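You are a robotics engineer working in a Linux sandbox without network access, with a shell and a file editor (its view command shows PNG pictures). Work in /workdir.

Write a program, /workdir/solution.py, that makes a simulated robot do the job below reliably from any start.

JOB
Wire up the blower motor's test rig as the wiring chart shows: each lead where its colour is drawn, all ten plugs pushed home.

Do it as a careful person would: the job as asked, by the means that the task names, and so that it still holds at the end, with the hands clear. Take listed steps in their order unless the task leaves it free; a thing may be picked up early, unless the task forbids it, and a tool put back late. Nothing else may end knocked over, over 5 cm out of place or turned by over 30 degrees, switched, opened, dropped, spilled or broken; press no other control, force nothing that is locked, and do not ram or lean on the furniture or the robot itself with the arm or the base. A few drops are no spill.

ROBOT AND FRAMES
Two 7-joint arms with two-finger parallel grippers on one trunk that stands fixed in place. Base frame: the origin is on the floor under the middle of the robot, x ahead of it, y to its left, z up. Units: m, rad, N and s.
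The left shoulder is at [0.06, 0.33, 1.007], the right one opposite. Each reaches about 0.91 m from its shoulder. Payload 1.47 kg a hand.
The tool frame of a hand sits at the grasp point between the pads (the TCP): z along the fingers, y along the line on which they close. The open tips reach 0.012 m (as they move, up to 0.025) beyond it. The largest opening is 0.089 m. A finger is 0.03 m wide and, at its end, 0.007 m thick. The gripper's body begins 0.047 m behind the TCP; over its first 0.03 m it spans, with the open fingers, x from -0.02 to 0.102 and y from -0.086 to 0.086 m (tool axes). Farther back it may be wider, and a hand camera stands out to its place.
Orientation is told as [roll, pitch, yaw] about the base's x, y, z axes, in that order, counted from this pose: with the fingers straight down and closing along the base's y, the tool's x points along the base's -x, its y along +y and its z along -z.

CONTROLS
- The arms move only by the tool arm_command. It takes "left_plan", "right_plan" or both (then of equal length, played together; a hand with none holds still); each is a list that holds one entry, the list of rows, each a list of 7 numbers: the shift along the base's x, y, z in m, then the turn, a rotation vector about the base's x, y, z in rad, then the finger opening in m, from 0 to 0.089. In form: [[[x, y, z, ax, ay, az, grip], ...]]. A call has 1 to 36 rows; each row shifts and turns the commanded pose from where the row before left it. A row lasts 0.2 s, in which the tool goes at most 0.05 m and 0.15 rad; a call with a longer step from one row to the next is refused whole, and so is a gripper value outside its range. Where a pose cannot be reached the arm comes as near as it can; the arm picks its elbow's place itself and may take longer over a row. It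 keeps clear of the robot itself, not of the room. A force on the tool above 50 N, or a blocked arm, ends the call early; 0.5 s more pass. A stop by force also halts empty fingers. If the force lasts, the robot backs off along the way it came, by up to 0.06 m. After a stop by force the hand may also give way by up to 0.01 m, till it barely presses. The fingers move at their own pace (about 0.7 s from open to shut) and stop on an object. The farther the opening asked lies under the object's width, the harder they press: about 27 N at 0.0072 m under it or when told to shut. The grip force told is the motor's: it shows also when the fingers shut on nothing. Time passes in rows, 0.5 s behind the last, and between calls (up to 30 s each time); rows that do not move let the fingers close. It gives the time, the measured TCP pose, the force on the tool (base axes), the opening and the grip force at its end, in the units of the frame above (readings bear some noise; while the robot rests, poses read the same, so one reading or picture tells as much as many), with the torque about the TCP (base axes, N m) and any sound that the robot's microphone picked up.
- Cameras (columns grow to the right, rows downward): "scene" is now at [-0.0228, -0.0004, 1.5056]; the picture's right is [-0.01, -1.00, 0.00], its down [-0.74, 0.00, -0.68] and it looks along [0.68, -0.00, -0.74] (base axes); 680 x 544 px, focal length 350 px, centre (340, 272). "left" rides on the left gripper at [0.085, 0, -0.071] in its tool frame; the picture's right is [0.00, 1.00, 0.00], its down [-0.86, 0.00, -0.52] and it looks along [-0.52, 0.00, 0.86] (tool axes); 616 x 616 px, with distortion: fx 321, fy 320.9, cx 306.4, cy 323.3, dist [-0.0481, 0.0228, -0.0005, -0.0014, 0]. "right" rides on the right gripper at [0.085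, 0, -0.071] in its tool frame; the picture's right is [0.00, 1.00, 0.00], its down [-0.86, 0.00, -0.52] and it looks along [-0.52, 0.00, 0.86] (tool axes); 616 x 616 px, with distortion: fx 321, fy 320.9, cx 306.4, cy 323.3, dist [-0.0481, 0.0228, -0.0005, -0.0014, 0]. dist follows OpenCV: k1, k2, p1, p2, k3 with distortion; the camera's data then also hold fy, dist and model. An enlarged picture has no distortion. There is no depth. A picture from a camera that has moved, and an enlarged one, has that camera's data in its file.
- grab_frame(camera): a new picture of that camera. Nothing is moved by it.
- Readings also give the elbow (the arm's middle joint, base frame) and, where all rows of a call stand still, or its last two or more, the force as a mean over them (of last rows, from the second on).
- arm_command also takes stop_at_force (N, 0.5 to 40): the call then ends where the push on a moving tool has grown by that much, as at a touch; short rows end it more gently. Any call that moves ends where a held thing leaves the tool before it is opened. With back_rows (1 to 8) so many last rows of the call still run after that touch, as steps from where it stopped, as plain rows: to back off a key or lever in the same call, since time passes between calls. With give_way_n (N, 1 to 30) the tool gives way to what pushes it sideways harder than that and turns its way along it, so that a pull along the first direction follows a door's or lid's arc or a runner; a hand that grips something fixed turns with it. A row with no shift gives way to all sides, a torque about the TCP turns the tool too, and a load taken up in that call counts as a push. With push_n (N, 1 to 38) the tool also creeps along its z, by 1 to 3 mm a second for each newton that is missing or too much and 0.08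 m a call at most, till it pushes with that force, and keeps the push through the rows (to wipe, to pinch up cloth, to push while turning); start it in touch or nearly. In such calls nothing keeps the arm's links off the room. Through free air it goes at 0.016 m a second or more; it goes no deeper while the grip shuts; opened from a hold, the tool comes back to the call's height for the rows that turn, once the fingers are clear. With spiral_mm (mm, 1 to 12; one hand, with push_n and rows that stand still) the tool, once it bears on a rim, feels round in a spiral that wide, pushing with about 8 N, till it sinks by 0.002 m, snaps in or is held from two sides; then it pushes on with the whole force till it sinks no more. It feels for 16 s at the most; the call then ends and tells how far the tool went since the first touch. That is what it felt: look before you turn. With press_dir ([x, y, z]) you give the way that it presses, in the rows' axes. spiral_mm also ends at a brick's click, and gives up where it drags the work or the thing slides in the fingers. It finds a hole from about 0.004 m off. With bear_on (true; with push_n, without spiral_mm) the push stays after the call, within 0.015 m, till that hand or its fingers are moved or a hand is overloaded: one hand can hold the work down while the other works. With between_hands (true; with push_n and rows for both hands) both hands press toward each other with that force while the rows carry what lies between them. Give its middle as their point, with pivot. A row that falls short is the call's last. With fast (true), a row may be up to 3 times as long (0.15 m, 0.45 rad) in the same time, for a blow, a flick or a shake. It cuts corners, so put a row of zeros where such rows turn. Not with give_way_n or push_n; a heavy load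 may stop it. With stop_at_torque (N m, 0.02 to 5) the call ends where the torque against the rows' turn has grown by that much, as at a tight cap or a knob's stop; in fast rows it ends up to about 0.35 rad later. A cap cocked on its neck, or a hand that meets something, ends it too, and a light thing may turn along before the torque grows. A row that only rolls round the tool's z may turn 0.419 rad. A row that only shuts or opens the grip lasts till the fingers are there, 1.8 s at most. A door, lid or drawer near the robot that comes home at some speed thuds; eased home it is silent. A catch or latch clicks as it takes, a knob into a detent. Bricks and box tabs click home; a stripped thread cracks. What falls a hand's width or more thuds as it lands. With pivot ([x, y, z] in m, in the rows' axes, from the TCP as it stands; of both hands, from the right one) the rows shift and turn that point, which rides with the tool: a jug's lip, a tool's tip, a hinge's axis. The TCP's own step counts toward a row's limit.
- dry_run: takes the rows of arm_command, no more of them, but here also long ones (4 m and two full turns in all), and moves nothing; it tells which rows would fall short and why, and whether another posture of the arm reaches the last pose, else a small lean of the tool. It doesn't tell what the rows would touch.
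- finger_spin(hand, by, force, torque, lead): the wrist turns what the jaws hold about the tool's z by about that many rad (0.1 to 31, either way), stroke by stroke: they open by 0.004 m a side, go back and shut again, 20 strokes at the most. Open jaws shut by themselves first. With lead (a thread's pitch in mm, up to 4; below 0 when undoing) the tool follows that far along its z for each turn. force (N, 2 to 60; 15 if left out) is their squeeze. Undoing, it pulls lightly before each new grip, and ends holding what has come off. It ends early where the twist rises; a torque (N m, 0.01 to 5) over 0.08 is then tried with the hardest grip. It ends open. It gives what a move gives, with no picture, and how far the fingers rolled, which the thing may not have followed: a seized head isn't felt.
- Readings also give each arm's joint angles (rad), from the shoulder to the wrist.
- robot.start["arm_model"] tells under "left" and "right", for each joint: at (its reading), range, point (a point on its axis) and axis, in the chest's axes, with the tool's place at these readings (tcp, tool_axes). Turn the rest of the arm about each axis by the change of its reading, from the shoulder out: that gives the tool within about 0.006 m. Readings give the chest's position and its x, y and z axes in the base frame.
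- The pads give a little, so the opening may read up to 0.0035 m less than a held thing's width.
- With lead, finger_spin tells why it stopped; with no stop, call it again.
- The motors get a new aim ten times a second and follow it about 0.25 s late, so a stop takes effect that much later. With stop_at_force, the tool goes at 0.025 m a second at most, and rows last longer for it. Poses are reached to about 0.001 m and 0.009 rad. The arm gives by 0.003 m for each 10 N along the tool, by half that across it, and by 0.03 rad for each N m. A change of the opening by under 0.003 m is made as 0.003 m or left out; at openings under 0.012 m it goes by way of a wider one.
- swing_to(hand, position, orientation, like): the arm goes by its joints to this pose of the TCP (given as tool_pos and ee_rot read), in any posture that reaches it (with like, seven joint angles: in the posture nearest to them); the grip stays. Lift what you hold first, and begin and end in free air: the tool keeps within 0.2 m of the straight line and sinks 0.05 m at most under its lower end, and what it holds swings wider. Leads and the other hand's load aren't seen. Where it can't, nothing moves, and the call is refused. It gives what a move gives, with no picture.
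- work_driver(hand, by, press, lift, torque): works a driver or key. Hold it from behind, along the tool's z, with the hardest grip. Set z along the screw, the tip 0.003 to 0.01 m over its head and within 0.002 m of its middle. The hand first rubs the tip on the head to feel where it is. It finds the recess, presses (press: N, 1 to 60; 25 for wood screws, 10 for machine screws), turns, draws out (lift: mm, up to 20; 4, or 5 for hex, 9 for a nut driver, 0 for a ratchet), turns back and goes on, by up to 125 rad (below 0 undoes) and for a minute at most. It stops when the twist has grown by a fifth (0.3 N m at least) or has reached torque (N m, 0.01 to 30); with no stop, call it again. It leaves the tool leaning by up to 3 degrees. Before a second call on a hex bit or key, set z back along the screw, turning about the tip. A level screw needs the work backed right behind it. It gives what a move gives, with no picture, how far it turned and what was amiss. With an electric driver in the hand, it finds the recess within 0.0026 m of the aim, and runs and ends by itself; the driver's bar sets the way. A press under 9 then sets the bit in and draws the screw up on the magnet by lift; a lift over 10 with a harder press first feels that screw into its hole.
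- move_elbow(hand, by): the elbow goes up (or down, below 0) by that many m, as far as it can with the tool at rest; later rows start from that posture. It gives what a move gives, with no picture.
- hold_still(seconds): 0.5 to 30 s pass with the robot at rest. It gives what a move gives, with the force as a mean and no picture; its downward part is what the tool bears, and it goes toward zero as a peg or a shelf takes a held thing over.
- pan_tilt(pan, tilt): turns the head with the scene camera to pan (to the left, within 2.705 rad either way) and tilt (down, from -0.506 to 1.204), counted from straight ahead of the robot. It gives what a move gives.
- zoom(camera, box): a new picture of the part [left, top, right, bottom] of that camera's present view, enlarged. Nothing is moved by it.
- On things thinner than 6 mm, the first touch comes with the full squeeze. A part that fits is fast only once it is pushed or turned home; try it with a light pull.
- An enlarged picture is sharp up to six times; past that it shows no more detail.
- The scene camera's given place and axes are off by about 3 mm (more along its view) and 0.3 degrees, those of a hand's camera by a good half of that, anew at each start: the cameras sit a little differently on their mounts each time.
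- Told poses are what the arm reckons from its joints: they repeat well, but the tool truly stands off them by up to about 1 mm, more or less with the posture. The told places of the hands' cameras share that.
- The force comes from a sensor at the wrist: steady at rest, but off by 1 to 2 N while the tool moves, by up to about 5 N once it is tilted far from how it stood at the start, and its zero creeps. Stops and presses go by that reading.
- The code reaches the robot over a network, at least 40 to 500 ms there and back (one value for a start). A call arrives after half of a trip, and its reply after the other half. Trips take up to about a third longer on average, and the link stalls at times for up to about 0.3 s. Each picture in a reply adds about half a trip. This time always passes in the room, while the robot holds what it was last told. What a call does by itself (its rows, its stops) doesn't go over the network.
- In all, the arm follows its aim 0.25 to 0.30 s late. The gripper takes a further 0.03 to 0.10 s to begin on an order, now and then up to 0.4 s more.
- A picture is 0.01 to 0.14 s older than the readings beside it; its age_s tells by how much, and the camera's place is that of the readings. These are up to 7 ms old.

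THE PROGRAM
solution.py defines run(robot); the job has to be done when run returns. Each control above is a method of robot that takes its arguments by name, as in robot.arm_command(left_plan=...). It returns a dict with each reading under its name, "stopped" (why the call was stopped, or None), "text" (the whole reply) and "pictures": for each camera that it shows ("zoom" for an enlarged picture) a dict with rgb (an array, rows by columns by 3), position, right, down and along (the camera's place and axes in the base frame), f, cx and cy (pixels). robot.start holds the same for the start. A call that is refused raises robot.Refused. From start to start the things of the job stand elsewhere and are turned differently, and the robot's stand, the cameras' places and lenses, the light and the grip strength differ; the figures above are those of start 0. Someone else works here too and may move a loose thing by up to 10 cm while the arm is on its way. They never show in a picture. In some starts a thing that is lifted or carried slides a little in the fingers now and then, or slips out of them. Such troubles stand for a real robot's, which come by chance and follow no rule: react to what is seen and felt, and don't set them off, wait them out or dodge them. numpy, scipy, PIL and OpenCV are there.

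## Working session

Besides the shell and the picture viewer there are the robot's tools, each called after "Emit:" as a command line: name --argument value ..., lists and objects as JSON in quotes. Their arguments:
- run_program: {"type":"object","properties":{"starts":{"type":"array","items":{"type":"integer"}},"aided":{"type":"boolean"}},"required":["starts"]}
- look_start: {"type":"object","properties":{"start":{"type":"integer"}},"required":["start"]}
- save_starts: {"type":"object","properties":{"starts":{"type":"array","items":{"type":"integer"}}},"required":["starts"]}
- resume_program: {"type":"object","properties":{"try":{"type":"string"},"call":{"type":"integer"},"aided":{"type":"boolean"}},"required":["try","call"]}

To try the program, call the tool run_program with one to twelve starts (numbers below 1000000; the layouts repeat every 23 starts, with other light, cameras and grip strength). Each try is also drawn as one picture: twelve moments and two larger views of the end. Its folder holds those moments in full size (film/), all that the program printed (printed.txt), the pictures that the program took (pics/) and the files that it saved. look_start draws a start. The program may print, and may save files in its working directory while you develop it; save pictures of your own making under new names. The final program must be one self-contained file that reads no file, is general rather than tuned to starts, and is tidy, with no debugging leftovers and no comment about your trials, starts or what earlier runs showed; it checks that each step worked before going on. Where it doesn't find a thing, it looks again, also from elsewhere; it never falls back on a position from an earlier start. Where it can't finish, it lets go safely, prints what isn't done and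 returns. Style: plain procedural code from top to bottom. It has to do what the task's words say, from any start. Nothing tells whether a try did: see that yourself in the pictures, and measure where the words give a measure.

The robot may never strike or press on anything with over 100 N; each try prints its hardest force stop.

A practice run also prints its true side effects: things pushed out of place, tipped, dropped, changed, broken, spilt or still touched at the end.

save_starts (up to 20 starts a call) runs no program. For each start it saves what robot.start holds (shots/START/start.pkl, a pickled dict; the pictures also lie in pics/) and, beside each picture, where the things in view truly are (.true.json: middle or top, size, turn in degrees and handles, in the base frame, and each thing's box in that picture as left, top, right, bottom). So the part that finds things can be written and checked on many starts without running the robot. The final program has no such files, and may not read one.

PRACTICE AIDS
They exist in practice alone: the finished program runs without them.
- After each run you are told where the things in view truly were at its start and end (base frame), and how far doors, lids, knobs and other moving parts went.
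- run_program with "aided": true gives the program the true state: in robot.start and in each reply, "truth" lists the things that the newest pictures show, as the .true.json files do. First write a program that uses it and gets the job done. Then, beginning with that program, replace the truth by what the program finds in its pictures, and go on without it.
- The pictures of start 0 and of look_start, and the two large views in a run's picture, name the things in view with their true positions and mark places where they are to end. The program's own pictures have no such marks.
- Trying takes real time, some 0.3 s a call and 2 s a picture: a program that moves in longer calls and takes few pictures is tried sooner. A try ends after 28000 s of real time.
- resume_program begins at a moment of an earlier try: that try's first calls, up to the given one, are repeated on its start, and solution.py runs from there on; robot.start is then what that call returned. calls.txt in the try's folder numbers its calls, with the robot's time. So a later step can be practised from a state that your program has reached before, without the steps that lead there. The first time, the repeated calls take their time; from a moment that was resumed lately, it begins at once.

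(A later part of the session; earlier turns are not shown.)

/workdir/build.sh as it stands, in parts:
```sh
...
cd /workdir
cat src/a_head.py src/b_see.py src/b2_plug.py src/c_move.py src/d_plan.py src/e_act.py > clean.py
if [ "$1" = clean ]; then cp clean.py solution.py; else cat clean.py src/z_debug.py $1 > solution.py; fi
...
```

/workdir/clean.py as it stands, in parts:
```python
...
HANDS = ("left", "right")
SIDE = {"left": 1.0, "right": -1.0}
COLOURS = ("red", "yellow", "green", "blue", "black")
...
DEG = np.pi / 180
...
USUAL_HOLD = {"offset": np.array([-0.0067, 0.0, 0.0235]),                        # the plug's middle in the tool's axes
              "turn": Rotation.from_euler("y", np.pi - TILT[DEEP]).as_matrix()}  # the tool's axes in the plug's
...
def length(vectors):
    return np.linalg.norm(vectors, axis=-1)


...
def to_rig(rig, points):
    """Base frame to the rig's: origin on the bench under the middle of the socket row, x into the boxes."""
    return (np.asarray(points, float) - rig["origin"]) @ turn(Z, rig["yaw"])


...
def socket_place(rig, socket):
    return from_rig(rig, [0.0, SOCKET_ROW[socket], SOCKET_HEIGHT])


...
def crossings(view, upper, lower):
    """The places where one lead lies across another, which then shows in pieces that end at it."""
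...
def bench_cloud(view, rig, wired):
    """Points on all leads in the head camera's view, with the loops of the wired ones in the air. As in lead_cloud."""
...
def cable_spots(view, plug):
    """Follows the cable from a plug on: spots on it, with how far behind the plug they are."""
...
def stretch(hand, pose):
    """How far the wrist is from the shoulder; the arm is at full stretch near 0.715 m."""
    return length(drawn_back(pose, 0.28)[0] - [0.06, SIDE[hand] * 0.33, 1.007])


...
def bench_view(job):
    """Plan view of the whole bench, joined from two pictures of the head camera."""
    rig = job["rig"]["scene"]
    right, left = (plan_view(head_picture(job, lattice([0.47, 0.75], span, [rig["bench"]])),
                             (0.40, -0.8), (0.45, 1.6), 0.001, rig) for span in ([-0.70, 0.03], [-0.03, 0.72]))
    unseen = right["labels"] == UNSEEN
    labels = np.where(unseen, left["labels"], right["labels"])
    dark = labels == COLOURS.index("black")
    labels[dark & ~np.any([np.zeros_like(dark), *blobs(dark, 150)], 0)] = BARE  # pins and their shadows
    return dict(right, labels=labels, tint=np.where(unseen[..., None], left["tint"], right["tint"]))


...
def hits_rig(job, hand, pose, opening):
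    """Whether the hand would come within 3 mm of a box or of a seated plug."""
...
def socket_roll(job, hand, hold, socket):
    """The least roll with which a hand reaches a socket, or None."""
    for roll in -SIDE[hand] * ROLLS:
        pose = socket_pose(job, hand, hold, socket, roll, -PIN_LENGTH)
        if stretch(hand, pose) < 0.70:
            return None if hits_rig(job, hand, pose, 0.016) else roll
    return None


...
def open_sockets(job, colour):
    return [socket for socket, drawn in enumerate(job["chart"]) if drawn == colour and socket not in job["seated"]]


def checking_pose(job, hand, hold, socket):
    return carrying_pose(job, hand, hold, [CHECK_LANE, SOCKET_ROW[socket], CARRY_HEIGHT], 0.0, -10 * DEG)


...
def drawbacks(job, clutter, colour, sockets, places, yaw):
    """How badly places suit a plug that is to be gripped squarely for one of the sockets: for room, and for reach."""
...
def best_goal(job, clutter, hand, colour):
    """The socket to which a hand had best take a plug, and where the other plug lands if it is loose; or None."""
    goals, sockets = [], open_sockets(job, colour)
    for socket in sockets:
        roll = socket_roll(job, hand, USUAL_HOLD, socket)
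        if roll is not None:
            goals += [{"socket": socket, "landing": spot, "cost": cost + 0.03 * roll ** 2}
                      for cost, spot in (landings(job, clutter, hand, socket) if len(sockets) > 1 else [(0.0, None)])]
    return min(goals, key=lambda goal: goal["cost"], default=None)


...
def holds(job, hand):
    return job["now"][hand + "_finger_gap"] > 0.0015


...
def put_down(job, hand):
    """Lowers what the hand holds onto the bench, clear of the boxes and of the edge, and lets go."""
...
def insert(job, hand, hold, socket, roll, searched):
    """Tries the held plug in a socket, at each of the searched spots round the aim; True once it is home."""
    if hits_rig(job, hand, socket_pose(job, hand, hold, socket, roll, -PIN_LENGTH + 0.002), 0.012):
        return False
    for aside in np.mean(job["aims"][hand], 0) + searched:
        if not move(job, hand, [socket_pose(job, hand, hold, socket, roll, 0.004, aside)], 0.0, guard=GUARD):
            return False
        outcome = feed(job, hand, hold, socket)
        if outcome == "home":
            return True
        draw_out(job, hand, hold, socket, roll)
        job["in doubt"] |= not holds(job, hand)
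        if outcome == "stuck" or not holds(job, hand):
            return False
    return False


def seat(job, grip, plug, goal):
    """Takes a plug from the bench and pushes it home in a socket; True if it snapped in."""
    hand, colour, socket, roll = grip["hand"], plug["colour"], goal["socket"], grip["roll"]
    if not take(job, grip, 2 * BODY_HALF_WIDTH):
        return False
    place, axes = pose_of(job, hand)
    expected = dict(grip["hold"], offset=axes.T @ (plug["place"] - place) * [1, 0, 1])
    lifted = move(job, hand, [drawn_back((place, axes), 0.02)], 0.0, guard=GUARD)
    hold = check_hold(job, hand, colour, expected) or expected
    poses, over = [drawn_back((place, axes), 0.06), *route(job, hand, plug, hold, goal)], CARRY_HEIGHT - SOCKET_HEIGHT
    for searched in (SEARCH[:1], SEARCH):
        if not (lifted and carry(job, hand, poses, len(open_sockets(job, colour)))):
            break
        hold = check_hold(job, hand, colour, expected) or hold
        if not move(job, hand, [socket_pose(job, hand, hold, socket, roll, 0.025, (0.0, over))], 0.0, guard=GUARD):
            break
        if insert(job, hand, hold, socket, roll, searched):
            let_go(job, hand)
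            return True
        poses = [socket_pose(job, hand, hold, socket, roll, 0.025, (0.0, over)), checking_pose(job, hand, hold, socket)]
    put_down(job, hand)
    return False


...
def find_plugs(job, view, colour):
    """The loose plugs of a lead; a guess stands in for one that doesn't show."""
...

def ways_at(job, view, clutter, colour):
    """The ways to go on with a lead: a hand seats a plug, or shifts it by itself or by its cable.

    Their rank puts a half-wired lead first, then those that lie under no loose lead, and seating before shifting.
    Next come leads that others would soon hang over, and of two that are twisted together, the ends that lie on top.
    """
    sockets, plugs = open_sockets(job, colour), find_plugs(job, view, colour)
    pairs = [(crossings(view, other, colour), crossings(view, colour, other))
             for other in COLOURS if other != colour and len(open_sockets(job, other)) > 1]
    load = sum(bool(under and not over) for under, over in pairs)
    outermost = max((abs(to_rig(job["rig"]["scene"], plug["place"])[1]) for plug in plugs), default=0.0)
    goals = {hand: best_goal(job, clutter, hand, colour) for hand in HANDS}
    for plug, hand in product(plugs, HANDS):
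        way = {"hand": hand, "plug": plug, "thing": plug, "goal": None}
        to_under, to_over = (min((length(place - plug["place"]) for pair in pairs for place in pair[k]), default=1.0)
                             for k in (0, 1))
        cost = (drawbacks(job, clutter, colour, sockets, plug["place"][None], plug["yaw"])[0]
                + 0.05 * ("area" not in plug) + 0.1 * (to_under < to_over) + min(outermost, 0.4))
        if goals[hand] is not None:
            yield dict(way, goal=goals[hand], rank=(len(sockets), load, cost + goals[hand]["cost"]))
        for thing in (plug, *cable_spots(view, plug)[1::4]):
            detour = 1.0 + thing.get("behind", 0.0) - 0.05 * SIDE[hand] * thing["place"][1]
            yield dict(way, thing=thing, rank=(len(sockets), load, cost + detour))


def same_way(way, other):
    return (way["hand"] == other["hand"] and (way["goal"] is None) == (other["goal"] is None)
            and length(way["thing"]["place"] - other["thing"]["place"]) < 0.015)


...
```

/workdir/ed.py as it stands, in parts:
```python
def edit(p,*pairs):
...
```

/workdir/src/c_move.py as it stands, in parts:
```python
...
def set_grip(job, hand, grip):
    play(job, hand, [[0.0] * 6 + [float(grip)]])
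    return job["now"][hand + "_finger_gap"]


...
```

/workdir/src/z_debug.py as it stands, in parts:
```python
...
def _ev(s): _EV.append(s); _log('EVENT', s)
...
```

```bash
cd /workdir; python3 - <<'E'
from ed import edit
edit('d_plan.py',('''        if stretch(hand, pose) < 0.70:
            return None if hits_rig(job, hand, pose, 0.016) else roll''','''        if stretch(hand, pose) < 0.692:
            return None if hits_rig(job, hand, pose, 0.02) else roll'''),
("cost + 0.03 * roll ** 2","cost + 0.06 * roll ** 2"))
edit('e_act.py',('''        job["in doubt"] |= not holds(job, hand)
''',''),
('''checking_pose(job, hand, hold, socket)]
    put_down(job, hand)
''','''checking_pose(job, hand, hold, socket)]
    put_down(job, hand)
    job["in doubt"] = True
'''),
(('def ways_at','def same_way'),'''def leeway(job, view, clutter, colour):
    """How far out along the bench a lead has a well placed plug. With little, wired leads would soon hang over it."""
    return max([0.25] + [min(abs(to_rig(job["rig"]["scene"], plug["place"])[1]), 0.4)
                         for plug in find_plugs(job, view, colour)
                         if drawbacks(job, clutter, colour, open_sockets(job, colour), [plug["place"]], plug["yaw"]) < 0.06])


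def ways_at(job, view, clutter, colour):
    """The ways to go on with a lead: a hand seats a plug, or shifts it by itself or by its cable.

    Their rank puts a half-wired lead first, then those that lie under no loose lead, and seating before shifting.
    Next come leads that have or cover one with little leeway, and of a twisted pair, the ends that lie on top.
    """
    sockets = open_sockets(job, colour)
    loose = [other for other in COLOURS if other != colour and len(open_sockets(job, other)) > 1]
    under = {other: crossings(view, other, colour) for other in loose}
    over = {other: crossings(view, colour, other) for other in loose}
    load = sum(bool(under[other] and not over[other]) for other in loose)
    slack = min(leeway(job, view, clutter, lead) for lead in (colour, *filter(over.get, loose)))
    goals = {hand: best_goal(job, clutter, hand, colour) for hand in HANDS}
    for plug, hand in product(find_plugs(job, view, colour), HANDS):
        way = {"hand": hand, "plug": plug, "thing": plug, "goal": None}
        to_under, to_over = (min((length(place - plug["place"]) for places in kind.values() for place in places),
                                 default=1.0) for kind in (under, over))
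        cost = (drawbacks(job, clutter, colour, sockets, [plug["place"]], plug["yaw"])[0]
                + 0.05 * ("area" not in plug) + 0.1 * (to_under < to_over) + slack)
        if goals[hand] is not None:
            yield dict(way, goal=goals[hand], rank=(len(sockets), load, cost + goals[hand]["cost"]))
        for thing in (plug, *cable_spots(view, plug)[1::4]):
            detour = 1.0 + thing.get("behind", 0.0) - 0.05 * SIDE[hand] * thing["place"][1]
            yield dict(way, thing=thing, rank=(len(sockets), load, cost + detour))


'''))
edit('d_plan.py',('''    rig = job["rig"]["scene"]
    body = places[:, None]''','''    rig, places = job["rig"]["scene"], np.asarray(places)
    body = places[:, None]'''))
E
./build.sh; python3 t26.py 'runs/022_*/job_0035.pkl'; python3 - <<'E'
import pickle,glob
from clean import *
for r in ('022_start54','022_start47'):
    job=pickle.load(open(f'runs/{r}/job_0035.pkl','rb'))
    for h in HANDS: print(r,h,[(round(float(socket_place(job['rig'][h],s)[1]),2),(lambda r: r if r is None else round(r/DEG))(socket_roll(job,h,USUAL_HOLD,s))) for s in range(10)])
for f in sorted(glob.glob('runs/022*/job_0035.pkl')):
    job=pickle.load(open(f,'rb')); v=job['view']; cl=bench_cloud(v,job['rig']['scene'],())
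    print(f[14:16],*[c[:3]+':'+' '.join(f"{p['place'][1]*100:.0f}/{drawbacks(job,cl,c,open_sockets(job,c),[p['place']],p['yaw'])[0]*1e3:.0f}" for p in find_plugs(job,v,c)) for c in COLOURS])
E
```

```text
1280 clean.py
clean.py: 1174 long
022_start47/job_0035  | r black [ 586. -500.]-84 rank 400 rpy[  0. -10. -84.] roll0 > 3 [ 615. -211.] 1.9s
022_start48/job_0035  | r red [ 552. -276.]-102 rank 322 rpy[   0.  -10. -102.] roll20 > 2 [605. -59.] 1.9s
022_start49/job_0035 red<bla gre<yel blu<yel | l yellow [637. 424.]88 rank 302 rpy[  0. -10.  88.] roll-0 > 1 [615.  21.] 2.0s
022_start50/job_0035 red<bla bla<red | r green [ 607. -135.]-90 rank 311 rpy[  0. -10. -90.] roll0 > 5 [ 615. -347.] 2.0s
022_start52/job_0035  | l green [544. 526.]81 rank 404 rpy[ -0. -10.  81.] roll-0 > 5 [ 674. -198.] 1.8s
022_start53/job_0035  | l red [639.   3.]83 rank 342 rpy[ -8. -10.  85.] roll-0 > 0 [618. 636.] 1.8s
022_start54/job_0035 bla<red | l red [598. -24.]87 rank 296 rpy[  0. -10.  87.] roll-0 > 2 [673. 502.] 1.8s
022_start56/job_0035 blu<gre bla<red | l green [630. 495.]78 rank 400 rpy[  0. -10.  78.] roll-0 > 5 [ 614. -250.] 1.9s
022_start57/job_0035 blu<yel | l yellow [602. 381.]76 rank 332 rpy[  0. -10.  76.] roll-0 > 1 [605.  27.] 1.9s
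022_start61/job_0035 yel<gre | r green [611. -32.]-92 rank 250 rpy[  0. -10. -92.] roll0 > 8 [614.  -3.] 1.9s
022_start63/job_0035  | r black [ 566. -451.]-88 rank 402 rpy[  0. -10. -88.] roll10 > 3 [ 605. -112.] 1.8s
022_start54 left [(0.4, 0), (0.35, 0), (0.27, 0), (0.22, 0), (0.13, 0), (0.08, 0), (-0.0, 0), (-0.05, 0), (-0.14, -15), (-0.19, -25)]
022_start54 right [(0.41, None), (0.36, None), (0.27, None), (0.22, 30), (0.14, 15), (0.09, 5), (0.0, 0), (-0.05, 0), (-0.13, 0), (-0.18, 0)]
022_start47 left [(0.21, 0), (0.15, 0), (0.07, 0), (0.02, 0), (-0.06, 0), (-0.12, -10), (-0.2, -25), (-0.25, -35), (-0.33, None), (-0.39, None)]
022_start47 right [(0.21, 25), (0.15, 15), (0.07, 0), (0.02, 0), (-0.06, 0), (-0.12, 0), (-0.2, 0), (-0.25, 0), (-0.33, 0), (-0.39, 0)]
47 red:-49/27 -15/116 yel:40/0 6/103 gre:31/10 -3/6 blu:-4/3 30/14 bla:-50/0 -16/83
48 red:5/38 -28/0 yel:37/31 4/0 gre:47/0 13/37 blu:49/0 15/123 bla:-43/0 -9/94
49 red:-46/0 -13/117 yel:42/12 10/78 gre:-3/24 30/3 blu:7/106 40/0 bla:-45/0 -13/96
50 red:-39/19 -5/101 yel:43/8 9/118 gre:21/41 -14/12 blu:38/6 4/9 bla:-17/140 -51/5
52 red:-39/0 -5/2 yel:45/41 11/101 gre:53/0 18/92 blu:45/16 14/70 bla:-35/17 -1/64
53 red:-34/175 0/66 yel:49/2 15/84 gre:51/4 16/67 blu:60/0 26/122 bla:-22/0 12/29
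54 red:-37/174 -2/42 yel:60/0 26/117 gre:59/0 24/111 blu:48/34 13/46 bla:3/44 -30/2
56 red:-37/48 -3/24 yel:41/23 8/73 gre:50/0 16/115 blu:42/0 7/21 bla:-47/0 -13/113
57 red:8/58 -26/0 yel:4/10 38/6 gre:39/43 4/59 blu:45/4 10/68 bla:-39/10 -5/0
61 red:-46/0 -12/106 yel:43/13 8/123 gre:31/75 -3/0 blu:39/0 5/7 bla:-44/0 -10/38
63 red:-47/0 -12/104 yel:46/6 11/77 gre:48/0 14/43 blu:49/15 15/122 bla:-45/0 -10/53
```

```bash
cd /workdir; python3 - <<'E'
from ed import edit
edit('d_plan.py',("< 0.692:","< 0.694:"))
edit('e_act.py',(('def leeway','def ways_at'),'''def leeway(job, view, clutter, colour):
    """How far out along the bench a lead has a well placed plug. With little, wired leads would soon hang over it."""
    places = [plug["place"] for plug in find_plugs(job, view, colour)
              if drawbacks(job, clutter, colour, open_sockets(job, colour), [plug["place"]], plug["yaw"])[0] < 0.06]
    return np.clip(max((abs(to_rig(job["rig"]["scene"], place)[1]) for place in places), default=0.0), 0.25, 0.4)


'''))
E
cat > src/x_drop.py <<'E'


_RNG = np.random.default_rng(int(_time.time() * 1e3) % 100000); _carry = carry
def carry(job, hand, poses, pulls):
    if _RNG.random() < 0.3:
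        k = _RNG.integers(1, len(poses))
        if _carry(job, hand, poses[:k], pulls):
            _ev(f'DROP{k}/{len(poses)}'); set_grip(job, hand, 0.02); set_grip(job, hand, 0.0)
        return False
    return _carry(job, hand, poses, pulls)
E
./build.sh src/x_drop.py
```

```text
1280 clean.py
```

Emit:
run_program --starts '[55,57,54,67,69,74]' --aided true

```text
start 55: the program ran to its end; ended at 1703 s after 1006 calls; force stops 1, the hardest at 50 N; side effects: none; picture: runs/023_start55/film.png
truly, at the start (base frame, m): green test lead middle [0.519, 0.297, 0.723]; green plug middle [0.518, 0.48, 0.726], turned 0.0 degrees; green plug middle [0.52, 0.113, 0.726], turned -180.0 degrees; red test lead middle [0.634, -0.202, 0.724]; red plug middle [0.659, -0.02, 0.726], turned -5.0 degrees; red plug middle [0.61, -0.383, 0.726], turned 178.0 degrees; blue test lead middle [0.574, 0.336, 0.723]; blue plug middle [0.584, 0.519, 0.726], turned -3.0 degrees; blue plug middle [0.563, 0.153, 0.726], turned 177.0 degrees; black test lead middle [0.609, -0.182, 0.723]; black plug middle [0.568, -0.005, 0.726], turned 11.0 degrees; black plug middle [0.665, -0.356, 0.726], turned -163.0 degrees; yellow test lead middle [0.611, 0.221, 0.723]; yellow plug middle [0.609, 0.405, 0.726], turned 1.0 degrees; yellow plug middle [0.613, 0.038, 0.726], turned -179.0 degrees
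truly, at the end (base frame, m): green test lead middle [0.599, -0.076, 0.751]; green plug middle [0.683, -0.183, 0.765], turned -90.0 degrees; green plug middle [0.683, 0.033, 0.765], turned -90.0 degrees; red test lead middle [0.53, 0.183, 0.722]; red plug middle [0.463, 0.154, 0.592], turned 110.0 degrees; red plug middle [0.682, 0.222, 0.765], turned -90.0 degrees; blue test lead middle [0.587, -0.164, 0.745]; blue plug middle [0.683, -0.102, 0.765], turned -90.0 degrees; blue plug middle [0.683, -0.237, 0.765], turned -90.0 degrees; black test lead middle [0.599, 0.06, 0.751]; black plug middle [0.683, 0.168, 0.765], turned -90.0 degrees; black plug middle [0.683, -0.048, 0.765], turned -90.0 degrees; yellow test lead middle [0.602, 0.2, 0.747]; yellow plug middle [0.683, 0.303, 0.765], turned -90.0 degrees; yellow plug middle [0.683, 0.087, 0.765], turned -90.0 degrees
Not done: red plug in socket 1
yel1L yel4L blu7L blu9R lost gre8L gre5L red2R DROP2/3 red0LFAIL check7 lost lost cable4FAIL cable4FAIL cable6FAIL bla6R bla3L NOWAY check9 lost lost cable4FAIL lost lost cable4FAIL cable6FAIL lost lost cable4FAIL cable4FAIL cable4FAIL cable6FAIL NOWAY check9 lost lost cable4FAIL lost lost cable4FAIL cable4FAIL cable4FAIL cable6FAIL cable6FAIL lost lost NOWAY check9 2964s

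start 57: the program ran to its end; ended at 1245 s after 628 calls; force stops 0; side effects: none; picture: runs/023_start57/film.png
truly, at the start (base frame, m): green test lead middle [0.637, 0.219, 0.723]; green plug middle [0.659, 0.401, 0.726], turned -7.0 degrees; green plug middle [0.616, 0.037, 0.726], turned 173.0 degrees; red test lead middle [0.628, -0.089, 0.723]; red plug middle [0.655, 0.092, 0.726], turned -8.0 degrees; red plug middle [0.602, -0.271, 0.726], turned 172.0 degrees; blue test lead middle [0.569, 0.274, 0.723]; blue plug middle [0.573, 0.456, 0.726], turned -4.0 degrees; blue plug middle [0.571, 0.092, 0.726], turned 178.0 degrees; black test lead middle [0.546, -0.214, 0.723]; black plug middle [0.576, -0.032, 0.726], turned -9.0 degrees; black plug middle [0.516, -0.395, 0.726], turned 171.0 degrees; yellow test lead middle [0.565, 0.213, 0.724]; yellow plug middle [0.605, 0.392, 0.726], turned -14.0 degrees; yellow plug middle [0.531, 0.033, 0.726], turned 169.0 degrees
truly, at the end (base frame, m): green test lead middle [0.602, -0.078, 0.751]; green plug middle [0.683, -0.183, 0.765], turned 148.0 degrees; green plug middle [0.683, 0.033, 0.765], turned -62.0 degrees; red test lead middle [0.629, 0.325, 0.757]; red plug middle [0.683, 0.357, 0.765], turned -91.0 degrees; red plug middle [0.683, 0.222, 0.765], turned -90.0 degrees; blue test lead middle [0.586, -0.163, 0.748]; blue plug middle [0.683, -0.237, 0.765], turned -95.0 degrees; blue plug middle [0.682, -0.102, 0.765], turned -90.0 degrees; black test lead middle [0.598, 0.06, 0.754]; black plug middle [0.683, 0.168, 0.765], turned -90.0 degrees; black plug middle [0.682, -0.048, 0.765], turned -90.0 degrees; yellow test lead middle [0.601, 0.201, 0.75]; yellow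 plug middle [0.683, 0.303, 0.765], turned -90.0 degrees; yellow plug middle [0.683, 0.087, 0.765], turned -90.0 degrees
All ten plugs are home.
yel1L missed yel4L red2R red0L DROP6/7 gre8RFAIL check4 gre8R gre5L blu7LFAIL check6 blu7R blu9R bla6R DROP2/3 bla3LFAIL check9 bla3L check10 2309s

start 54: the program ran to its end; ended at 1612 s after 889 calls; force stops 0; side effects: none; picture: runs/023_start54/film.png
truly, at the start (base frame, m): green test lead middle [0.531, 0.418, 0.723]; green plug middle [0.548, 0.601, 0.726], turned -5.0 degrees; green plug middle [0.514, 0.235, 0.726], turned 175.0 degrees; red test lead middle [0.59, -0.191, 0.724]; red plug middle [0.602, -0.009, 0.726], turned -4.0 degrees; red plug middle [0.575, -0.374, 0.726], turned 175.0 degrees; blue test lead middle [0.549, 0.305, 0.723]; blue plug middle [0.543, 0.489, 0.726], turned 2.0 degrees; blue plug middle [0.556, 0.122, 0.726], turned -178.0 degrees; black test lead middle [0.584, -0.133, 0.723]; black plug middle [0.642, 0.042, 0.726], turned -18.0 degrees; black plug middle [0.533, -0.309, 0.726], turned 169.0 degrees; yellow test lead middle [0.661, 0.433, 0.723]; yellow plug middle [0.691, 0.614, 0.726], turned -10.0 degrees; yellow plug middle [0.63, 0.252, 0.726], turned 170.0 degrees
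truly, at the end (base frame, m): green test lead middle [0.6, -0.025, 0.749]; green plug middle [0.683, 0.083, 0.765], turned -90.0 degrees; red test lead middle [0.588, 0.343, 0.742]; red plug middle [0.683, 0.407, 0.765], turned -90.0 degrees; blue test lead middle [0.588, -0.115, 0.745]; black test lead middle [0.599, 0.11, 0.75]; black plug middle [0.683, 0.218, 0.765], turned -90.0 degrees; black plug middle [0.683, 0.002, 0.765], turned -90.0 degrees; yellow test lead middle [0.599, 0.246, 0.751]; yellow plug middle [0.683, 0.137, 0.765], turned -90.0 degrees; yellow plug middle [0.683, 0.353, 0.765], turned -90.0 degrees
All ten plugs are home.
DROP2/7 red2LFAIL check0 DROP3/7 red2LFAIL check0 gre8L gre5L red2L DROP2/3 red0LFAIL check3 red0L DROP6/7 blu9LFAIL check4 bla6R DROP1/3 bla3LFAIL check5 bla3R blu7R DROP1/3 blu9RFAIL check7 blu9L yel4L DROP2/3 yel1LFAIL check9 shift DROP1/3 yel1LFAIL check9 shift DROP2/3 yel1LFAIL check9 yel1L check10 2764s

start 67: the program ran to its end; ended at 1609 s after 887 calls; force stops 2, the hardest at 77 N; side effects: none; picture: runs/023_start67/film.png
truly, at the start (base frame, m): green test lead middle [0.633, 0.037, 0.723]; green plug middle [0.641, 0.221, 0.726], turned -3.0 degrees; green plug middle [0.623, -0.146, 0.726], turned 175.0 degrees; red test lead middle [0.636, -0.198, 0.723]; red plug middle [0.656, -0.015, 0.726], turned -6.0 degrees; red plug middle [0.612, -0.38, 0.726], turned 173.0 degrees; blue test lead middle [0.566, 0.199, 0.724]; blue plug middle [0.565, 0.383, 0.726], turned 1.0 degrees; blue plug middle [0.57, 0.016, 0.726], turned -176.0 degrees; black test lead middle [0.562, -0.313, 0.723]; black plug middle [0.563, -0.129, 0.726], turned 0.0 degrees; black plug middle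 [0.561, -0.496, 0.726], turned 180.0 degrees; yellow test lead middle [0.571, 0.102, 0.723]; yellow plug middle [0.549, 0.284, 0.726], turned 7.0 degrees; yellow plug middle [0.594, -0.08, 0.726], turned -173.0 degrees
truly, at the end (base frame, m): green test lead middle [0.6, -0.225, 0.746]; green plug middle [0.683, -0.117, 0.765], turned -90.0 degrees; green plug middle [0.683, -0.333, 0.765], turned -90.0 degrees; red test lead middle [0.586, 0.14, 0.746]; red plug middle [0.683, 0.207, 0.765], turned -90.0 degrees; red plug middle [0.683, 0.072, 0.765], turned -90.0 degrees; blue test lead middle [0.592, -0.348, 0.772]; blue plug middle [0.68, -0.387, 0.765], turned -90.0 degrees; blue plug middle [0.682, -0.252, 0.765], turned -90.0 degrees; black test lead middle [0.637, -0.143, 0.759]; black plug middle [0.589, -0.199, 0.731], turned 126.0 degrees; black plug middle [0.683, 0.0, 0.735], turned 94.0 degrees; yellow test lead middle [0.6, 0.05, 0.749]; yellow plug middle [0.683, -0.063, 0.765], turned -90.0 degrees; yellow plug middle [0.682, 0.153, 0.765], turned -90.0 degrees
Not done: black plug in socket 4, black plug in socket 7
yel1L yel4L missed gre8R gre5L DROP1/7 red2RFAIL check4 DROP2/7 bla6RFAIL check4 blu7R blu9R shiftFAIL look shift shift red2R DROP1/3 red0LFAIL check7 red0R shift lost stuck stuck bla6RFAIL check8 lost look NOWAY check8 lost lost lost look NOWAY check8 lost look NOWAY check8 2835s

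start 69: the program ran to its end; ended at 1393 s after 870 calls; force stops 0; side effects: none; picture: runs/023_start69/film.png
truly, at the start (base frame, m): green test lead middle [0.66, 0.305, 0.723]; green plug middle [0.671, 0.488, 0.726], turned -4.0 degrees; green plug middle [0.647, 0.122, 0.726], turned 176.0 degrees; red test lead middle [0.563, -0.138, 0.723]; red plug middle [0.522, 0.041, 0.726], turned 13.0 degrees; red plug middle [0.604, -0.316, 0.726], turned -167.0 degrees; blue test lead middle [0.639, 0.173, 0.723]; blue plug middle [0.678, 0.352, 0.726], turned -17.0 degrees; blue plug middle [0.612, -0.009, 0.726], turned 173.0 degrees; black test lead middle [0.57, -0.241, 0.723]; black plug middle [0.548, -0.059, 0.726], turned 6.0 degrees; black plug middle [0.593, -0.423, 0.726], turned -173.0 degrees; yellow test lead middle [0.572, 0.251, 0.723]; yellow plug middle [0.555, 0.434, 0.726], turned 5.0 degrees; yellow plug middle [0.589, 0.069, 0.726], turned -175.0 degrees
truly, at the end (base frame, m): green test lead middle [0.599, -0.12, 0.756]; green plug middle [0.683, -0.017, 0.765], turned -90.0 degrees; green plug middle [0.683, -0.233, 0.765], turned -90.0 degrees; red test lead middle [0.587, 0.243, 0.746]; red plug middle [0.683, 0.307, 0.765], turned -90.0 degrees; red plug middle [0.683, 0.172, 0.765], turned -90.0 degrees; blue test lead middle [0.588, -0.219, 0.746]; blue plug middle [0.683, -0.152, 0.765], turned -20.0 degrees; blue plug middle [0.683, -0.287, 0.765], turned 90.0 degrees; black test lead middle [0.599, 0.013, 0.752]; black plug middle [0.683, -0.098, 0.765], turned 25.0 degrees; black plug middle [0.683, 0.118, 0.765], turned 121.0 degrees; yellow test lead middle [0.6, 0.146, 0.748]; yellow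 plug middle [0.683, 0.037, 0.765], turned -90.0 degrees; yellow plug middle [0.683, 0.253, 0.765], turned -90.0 degrees
All ten plugs are home.
DROP6/7 blu7RFAIL check0 DROP3/7 red0LFAIL check0 look yel4L yel1L DROP1/7 gre5LFAIL check2 look shift red2L red0L DROP1/7 blu7RFAIL check4 look look shift blu7R blu9R DROP3/7 bla3LFAIL check6 bla3L missed bla6RFAIL check7 bla6R shift gre5L gre8R check10 2601s

start 74: the program ran to its end; ended at 1272 s after 652 calls; force stops 0; side effects: rig red lead a on the floor; rig red lead b on the floor; picture: runs/023_start74/film.png
truly, at the start (base frame, m): green test lead middle [0.631, 0.136, 0.723]; green plug middle [0.63, 0.32, 0.726], turned 0.0 degrees; green plug middle [0.633, -0.047, 0.726], turned -180.0 degrees; red test lead middle [0.608, -0.296, 0.723]; red plug middle [0.646, -0.116, 0.726], turned -10.0 degrees; red plug middle [0.576, -0.477, 0.726], turned 176.0 degrees; blue test lead middle [0.599, 0.31, 0.723]; blue plug middle [0.606, 0.493, 0.726], turned -2.0 degrees; blue plug middle [0.595, 0.127, 0.726], turned 178.0 degrees; black test lead middle [0.594, -0.303, 0.724]; black plug middle [0.551, -0.128, 0.726], turned 3.0 degrees; black plug middle [0.656, -0.475, 0.726], turned -163.0 degrees; yellow test lead middle [0.583, 0.21, 0.724]; yellow plug middle [0.625, 0.387, 0.726], turned -14.0 degrees; yellow plug middle [0.541, 0.031, 0.726], turned 166.0 degrees
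truly, at the end (base frame, m): green test lead middle [0.599, -0.124, 0.75]; green plug middle [0.683, -0.017, 0.765], turned -90.0 degrees; green plug middle [0.683, -0.233, 0.765], turned -90.0 degrees; red test lead middle [0.347, -0.294, 0.005]; red plug middle [0.475, -0.38, 0.006], turned 84.0 degrees; red plug middle [0.339, -0.129, 0.006], turned 162.0 degrees; blue test lead middle [0.586, -0.214, 0.75]; blue plug middle [0.683, -0.152, 0.765], turned -90.0 degrees; blue plug middle [0.683, -0.287, 0.765], turned -114.0 degrees; black test lead middle [0.598, 0.008, 0.755]; black plug middle [0.683, -0.098, 0.765], turned 88.0 degrees; black plug middle [0.683, 0.118, 0.765], turned 29.0 degrees; yellow test lead middle [0.6, 0.145, 0.751]; yellow plug middle [0.683, 0.037, 0.765], turned 90.0 degrees; yellow plug middle [0.683, 0.253, 0.765], turned 90.0 degrees
Not done: red plug in socket 1, red plug in socket 3
gre8R gre5L DROP6/7 yel4RFAIL check2 DROP3/7 yel1LFAIL check2 yel1L yel4L DROP4/7 bla6RFAIL check4 bla6R bla3L blu7L blu9R DROP2/7 red2RFAIL check8 shift NOWAY check8 NOWAY check8 NOWAY check8 2073s
```

```bash
cd /workdir; ls; ls runs | tail -12; wc -l src/*.py; cat build.sh t28.sh
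```

```text
__pycache__
bad.txt
base.py
build.sh
clean.py
ed.py
geo.py
kin.py
mk.py
mont.py
none.txt
pics
runs
shots
solution.py
src
src_v012
src_v014
src_v015
src_v018
src_v019
src_v022
start0
t1.py
t10.py
t11.py
t12.py
t13.py
t14.py
t15.py
t16.py
t17.py
t18.py
t19.py
t2.py
t20.py
t21.py
t22.py
t23.py
t24.py
t25.py
t26.py
t27.py
t28.sh
t29.py
t3.py
t30.py
t31.py
t32.py
t33.py
t34.py
t35.py
t4.py
t5.py
t6.py
t7.py
t8.py
t9.py
tv.py
v
022_start54
022_start55
022_start56
022_start57
022_start61
022_start63
023_start54
023_start55
023_start57
023_start67
023_start69
023_start74
  116 src/a_head.py
  176 src/b2_plug.py
  234 src/b_see.py
  195 src/c_move.py
  228 src/d_plan.py
  331 src/e_act.py
   35 src/x_collect.py
   10 src/x_drop.py
   18 src/x_dry.py
   33 src/x_hang.py
   23 src/x_post.py
  103 src/z_debug.py
 1502 total
#!/bin/bash
cd /workdir
cat src/a_head.py src/b_see.py src/b2_plug.py src/c_move.py src/d_plan.py src/e_act.py > clean.py
if [ "$1" = clean ]; then cp clean.py solution.py; else cat clean.py src/z_debug.py $1 > solution.py; fi
python3 -m py_compile solution.py && wc -l clean.py && (python3 -m pyflakes clean.py 2>/dev/null; awk 'length>120{print FILENAME": "FNR" long"}' clean.py)
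#!/bin/bash
# compact list: find call, colour, events until next find
awk '/== find/{match($0,/c[0-9]+\]/); printf "\n%s %s:", substr($0,RSTART+1,RLENGTH-2), $NF} /EVENT/{printf " %s",$NF}' runs/$1/log.txt | tr '\n' '|'; echo
```

```bash
cd /workdir; cat src/a_head.py src/c_move.py
```

```text
"""Wires the blower motor's test rig: each lead goes into the two sockets that the chart draws in its colour."""
from itertools import combinations, product

import cv2
import numpy as np
from scipy.optimize import least_squares, minimize
from scipy.spatial import cKDTree
from scipy.spatial.transform import Rotation

HANDS = ("left", "right")
SIDE = {"left": 1.0, "right": -1.0}
COLOURS = ("red", "yellow", "green", "blue", "black")
BARE, UNSEEN = 5, 6                      # picture labels besides the indices of COLOURS
X, Y, Z = np.eye(3)
DEG = np.pi / 180

# Sizes of the things, in m. A plug's place is the middle of its body.
BENCH_HEIGHT = 0.72                      # only for the first look; the rig then gives the true height
SOCKET_HEIGHT = 0.045
SOCKET_ROW = np.array([box * 0.135 + side * 0.027 for box in (2, 1, 0, -1, -2) for side in (1, -1)])
RIG_HALF_WIDTH, BOX_HEIGHT, BOX_DEPTH, TALLEST_PART = 0.328, 0.10, 0.11, 0.19
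WORK_HALF_WIDTH = 0.63                   # of the part of the bench that is watched
BODY_HALF_LENGTH, BODY_HALF_WIDTH, PIN_LENGTH = 0.015, 0.006, 0.017
CABLE_RADIUS, LEAD_LENGTH = 0.0025, 0.35  # the length is that between the plugs' middles
FINGER_REACH = 0.025                     # of the nearly shut fingers beyond the TCP

# For the left arm, which the right one mirrors: where the hand waits, clear of the head camera's view and with the
# elbow out, and the yaws that the hand can take from there. The least one grows with y, by so many rad for each m.
WAITING_PLACE, WAITING_YAW = np.array([0.34, 0.58, 0.98]), 0.6
WAITING_JOINTS = [-2.15, 1.38, 2.12, 2.22, -1.07, 1.87, -2.35]
LEAST_YAW, LEAST_YAW_SLOPE, MOST_YAW = -60 * DEG, 90 * DEG, 165 * DEG

DEEP, SHALLOW = 0.001, 0.0055            # of the fingertips over the bench; a shallow grip passes over cables
TILT = {DEEP: 10 * DEG, SHALLOW: 5 * DEG}  # the hand leans back from the pin, which keeps it off the boxes
USUAL_HOLD = {"offset": np.array([-0.0067, 0.0, 0.0235]),                        # the plug's middle in the tool's axes
              "turn": Rotation.from_euler("y", np.pi - TILT[DEEP]).as_matrix()}  # the tool's axes in the plug's
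ROLLS = np.arange(0, 41, 5) * DEG        # about the pin, toward the shoulder; they lengthen the reach
HOLD_WINDOW = (240, 325, 372, 457)       # where a hand's camera shows what the fingers hold
SEARCH = 0.0025 * np.array([(0, 0), (0, 1), (0, -1), (1, 0), (-1, 0), (0, 2), (0, -2)])
WIGGLE = np.diff([(0, 0), (2, 0), (4, 0), (6, 0), (3, 3), (3, -3), (-2, 0), (-4, 0), (0, 3), (0, -3)], axis=0) * DEG
COMPLIANCE = np.array([0.00015, 0.00015, 0.00022])                   # of the arm, m for each N
NO_CLOUD = np.zeros((0, 5))
CARRY_HEIGHT, CARRY_LANE = 0.07, -0.08   # over the seated plugs, and clear of the boxes
CHECK_LANE = -0.13                       # from here a hand's camera sees the held plug against the bench
HANG_HEIGHT, TOUCH_HEIGHT = 0.44, 0.36   # of a held plug: the other one hangs clear of all leads, or meets the bench
HANG_PITCH = 30 * DEG
LANDING_LAG = np.array([0.07, 0.025])    # a plug that is let down comes to lie so far short of the hand, in x and y
GUARD = 5.0                              # N; less than what pulls a seated plug out


# ---------------------------------------------------------------- geometry

def turn(axis, angle):
    return Rotation.from_rotvec(np.asarray(axis) * angle).as_matrix()


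def attitude(yaw=0.0, pitch=0.0, roll=0.0):
    """Tool axes (columns) for a roll, pitch and yaw as the robot tells them."""
    return Rotation.from_euler("xyz", [roll, pitch, yaw]).as_matrix() @ np.diag([-1.0, 1.0, -1.0])


def heading(yaw):
    return np.array([np.cos(yaw), np.sin(yaw), 0.0])


def bearing(vector):
    return np.arctan2(vector[1], vector[0])


def length(vectors):
    return np.linalg.norm(vectors, axis=-1)


def wrap(angle):
    return (angle + np.pi) % (2 * np.pi) - np.pi


def lattice(xs, ys, zs):
    return np.stack(np.meshgrid(xs, ys, zs, indexing="ij"), -1).squeeze()


def project(picture, points):
    """Pixel places of points of the base frame."""
    rel = np.asarray(points, float) - picture["position"]
    depth = np.maximum(rel @ picture["along"], 1e-3)
    x, y = rel @ picture["right"] / depth, rel @ picture["down"] / depth
    if picture.get("dist") is not None:
        k1, k2, p1, p2, k3 = picture["dist"]
        r2 = np.minimum(x * x + y * y, 4.0)
        gain = 1 + r2 * (k1 + r2 * (k2 + r2 * k3))
        x, y = (x * gain + 2 * p1 * x * y + p2 * (r2 + 2 * x * x),
                y * gain + p1 * (r2 + 2 * y * y) + 2 * p2 * x * y)
    return np.stack([picture["cx"] + picture["f"] * x, picture["cy"] + picture.get("fy", picture["f"]) * y], -1)


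def resample(picture, points):
    """The picture's colours at a grid of points, and which of them it shows."""
    uv = project(picture, points).astype(np.float32)
    height, width = picture["rgb"].shape[:2]
    shown = (uv[..., 0] > 1) & (uv[..., 0] < width - 2) & (uv[..., 1] > 1) & (uv[..., 1] < height - 2)
    return cv2.remap(picture["rgb"].astype(np.float32), uv[..., 0], uv[..., 1], cv2.INTER_LINEAR), shown


def disc(diameter):
    return cv2.getStructuringElement(cv2.MORPH_ELLIPSE, (diameter, diameter))


def blobs(mask, least):
    """The connected parts of a mask with at least so many pixels, the largest first."""
    count, index, stats, _ = cv2.connectedComponentsWithStats(mask.astype(np.uint8))
    order = sorted(range(1, count), key=lambda k: -stats[k, cv2.CC_STAT_AREA])
    return [index == k for k in order if stats[k, cv2.CC_STAT_AREA] >= least]


def opened(mask, diameter):
    return cv2.morphologyEx(mask.astype(np.uint8), cv2.MORPH_OPEN, disc(diameter)) > 0


# ---------------------------------------------------------------- moving and looking

def call(job, control, **arguments):
    """Uses one of the robot's controls and keeps its readings and what was heard."""
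    reply = getattr(job["robot"], control)(**arguments)
    job["now"].update(reply)
    job["sounds"] += str(reply.get("heard", ""))
    return reply


def pose_of(job, hand):
    roll, pitch, yaw = job["now"][hand + "_ee_rot"]
    return np.array(job["now"][hand + "_tool_pos"]), attitude(yaw, pitch, roll)


def drawn_back(pose, distance):
    return pose[0] - distance * pose[1][:, 2], pose[1]


def rows_through(start, poses, grip, step, twist):
    rows = []
    for (place, axes), (next_place, next_axes) in zip([start, *poses], poses):
        shift, spin = next_place - place, Rotation.from_matrix(next_axes @ axes.T).as_rotvec()
        count = max(1, int(np.ceil(max(length(shift) / step, length(spin) / twist))))
        rows += [[*map(float, shift / count), *map(float, spin / count), float(grip)]] * count
    return rows


def play(job, hand, rows, **options):
    """Runs rows on one arm; True if nothing stopped them."""
    return not any(call(job, "arm_command", **{hand + "_plan": [rows[first:first + 36]]}, **options)["stopped"]
                   for first in range(0, len(rows), 36))


def move(job, hand, poses, grip, step=0.045, guard=None):
    """Takes the tool through the poses; True if it came to the last one."""
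    options = {"stop_at_force": guard} if guard else {}
    if not play(job, hand, rows_through(pose_of(job, hand), poses, grip, step, 0.13), **options):
        return False
    place, axes = pose_of(job, hand)
    askew = Rotation.from_matrix(axes @ poses[-1][1].T).magnitude()
    return length(place - poses[-1][0]) < 0.005 and askew < 4 * DEG


def set_grip(job, hand, grip):
    play(job, hand, [[0.0] * 6 + [float(grip)]])
    return job["now"][hand + "_finger_gap"]


def stretch(hand, pose):
    """How far the wrist is from the shoulder; the arm is at full stretch near 0.715 m."""
    return length(drawn_back(pose, 0.28)[0] - [0.06, SIDE[hand] * 0.33, 1.007])


def overturn(hand, places, yaw):
    """By how much a yaw lies beyond those that the wrist can take at places over the bench."""
    return np.maximum(LEAST_YAW + SIDE[hand] * (LEAST_YAW_SLOPE * places[..., 1] - yaw), SIDE[hand] * yaw - MOST_YAW)


def reachable(job, hand, poses):
    """Whether the arm can go through the poses from where it is."""
    if max(stretch(hand, pose) for pose in poses) > 0.73:
        return False
    rows = rows_through(pose_of(job, hand), poses, job["now"][hand + "_finger_gap"], 4.0, 4.0)
    return hand + " hand would fall short" not in job["robot"].dry_run(**{hand + "_plan": [rows]})


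def swing(job, hand):
    """Takes the arm by its joints to where it waits, unless it is there; False if that is refused."""
    try:
        if np.abs(np.subtract(job["now"][hand + "_joint angles"], WAITING_JOINTS)).max() > 0.3:
            call(job, "swing_to", hand=hand, position=(WAITING_PLACE * [1, SIDE[hand], 1]).tolist(),
                 orientation=[0.0, 0.0, SIDE[hand] * WAITING_YAW], like=WAITING_JOINTS)
    except job["robot"].Refused:
        return False
    return True


def park(job, hand):
    """Takes the arm up from the bench and to where it waits."""
    place, axes = pose_of(job, hand)
    move(job, hand, [(np.r_[place[:2], max(place[2], BENCH_HEIGHT + 0.13)], axes),
                     (WAITING_PLACE * [1, SIDE[hand], 1], attitude(SIDE[hand] * WAITING_YAW))], 0.024)
    swing(job, hand)


def corrected(job, camera, picture):
    """A picture with the camera's place set right, and with the tool's pose if the camera rides on a hand."""
    if camera == "scene":
        return dict(picture, position=picture["position"] + job["bias"][camera])
    tool = pose_of(job, camera)
    return dict(picture, position=picture["position"] + tool[1] @ job["bias"][camera], tool=tool)


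def look(job, camera):
    return corrected(job, camera, call(job, "grab_frame", camera=camera)["pictures"][camera])


def zoom(job, camera, box):
    reply = call(job, "zoom", camera=camera, box=[float(value) for value in box])
    return corrected(job, camera, reply["pictures"]["zoom"])


def head_picture(job, points):
    """An enlarged picture of the part of the head camera's view that holds the points."""
    uv = project(job["scene"], np.reshape(points, (-1, 3)))
    size = job["scene"]["rgb"].shape[1::-1]
    return zoom(job, "scene", [*np.clip(uv.min(0), 0, size), *np.clip(uv.max(0), 0, size)])


def bench_view(job):
    """Plan view of the whole bench, joined from two pictures of the head camera."""
    rig = job["rig"]["scene"]
    right, left = (plan_view(head_picture(job, lattice([0.47, 0.75], span, [rig["bench"]])),
                             (0.40, -0.8), (0.45, 1.6), 0.001, rig) for span in ([-0.70, 0.03], [-0.03, 0.72]))
    unseen = right["labels"] == UNSEEN
    labels = np.where(unseen, left["labels"], right["labels"])
    dark = labels == COLOURS.index("black")
    labels[dark & ~np.any([np.zeros_like(dark), *blobs(dark, 150)], 0)] = BARE  # pins and their shadows
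    return dict(right, labels=labels, tint=np.where(unseen[..., None], left["tint"], right["tint"]))


def hand_view(job, hand, middle):
    """Plan view of the bench round a point, from the part of a hand's picture that the fingers leave free."""
    picture = look(job, hand)
    place, axes = picture["tool"]
    fingers = project(picture, place + axes @ [0.017, 0.0, FINGER_REACH + 0.002])[1]
    return plan_view(picture, middle[:2] - 0.14, (0.28, 0.28), 0.0005, job["rig"][hand], fingers)


# ---------------------------------------------------------------- getting to know the rig

def survey(job):
    """Finds the rig and reads the chart with the head camera; True if both were seen."""
    for tilt in (0.76, 0.70, 0.82, 0.66):
        call(job, "pan_tilt", pan=0.0, tilt=tilt)
        job["scene"], job["rig"]["scene"] = look(job, "scene"), {"bench": BENCH_HEIGHT}
        rig = find_rig(bench_view(job))
        if rig is not None:
            job["rig"]["scene"] = rig
            job["chart"] = read_chart(head_picture(job, from_rig(rig, lattice([0.2], [-0.36, 0.36], [0.15, 0.45]))))
            if job["chart"] is not None:
                return True
    return False


def sight_sockets(job, hand, axes):
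    """The rig's place as a hand's camera sees it from several places along the row of sockets, or None."""
    rig = job["rig"]["scene"]
    for distance in (0.055, 0.08):
        pictures = []
        for y in np.linspace(rig["origin"][1] + SIDE[hand] * 0.26, -SIDE[hand] * 0.03, 4):
            move(job, hand, [(np.array([rig["origin"][0] - distance, y, rig["bench"] + 0.165]), axes)], 0.089)
            pictures.append(look(job, hand))
        for error in (0.0, 0.01, -0.01, 0.02, -0.02):
            fitted = fit_rig(pictures, dict(rig, origin=rig["origin"] - error * X))
            if fitted is not None:
                return fitted
    return None


def feel_bench(job, hand, clutter, expected):
    """The bench's height as this arm reckons it, from a light touch on a bare spot."""
    spots = from_rig(job["rig"]["scene"], lattice(np.arange(-0.19, -0.085, 0.01),
                                                  SIDE[hand] * np.arange(0.12, 0.5, 0.01), [0.0]).reshape(-1, 3))
    spot = np.r_[spots[np.argmax(free_room(clutter, spots))][:2], expected + FINGER_REACH]
    above = (spot + 0.12 * Z, attitude())
    move(job, hand, [above, (spot + 0.012 * Z, attitude())], 0.012)
    touched = not play(job, hand, [[0.0, 0.0, -0.001, 0.0, 0.0, 0.0, 0.012]] * 20, stop_at_force=3.0)
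    height = pose_of(job, hand)[0][2] - FINGER_REACH
    move(job, hand, [above], 0.024)
    return height if touched else expected


def calibrate(job):
    """Finds the rig exactly for each hand. The felt height of the bench shows how far its camera's place is off."""
    clutter, axes, felt = bench_cloud(bench_view(job), job["rig"]["scene"], ()), attitude(0.0, -12 * DEG), {}
    for hand in HANDS:
        job["rig"][hand] = sight_sockets(job, hand, axes)
        if job["rig"][hand] is not None:
            felt[hand] = feel_bench(job, hand, clutter, job["rig"][hand]["bench"])
        park(job, hand)
    if len(felt) < len(HANDS):
        return False
    for hand in HANDS:
        rig, height = job["rig"][hand], min(felt[hand], min(felt.values()) + 0.001)
        shift = np.array([-0.5, 0.0, 1.0]) * (height - rig["bench"])
        job["bias"][hand] = axes.T @ shift
        rig.update(origin=rig["origin"] + shift, bench=height)
    origin = np.mean([job["rig"][hand]["origin"] for hand in HANDS], 0)
    job["bias"]["scene"] = origin - job["rig"]["scene"]["origin"]
    job["rig"]["scene"].update(origin=origin, bench=origin[2], yaw=np.mean([job["rig"][hand]["yaw"] for hand in HANDS]))
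    return True
```

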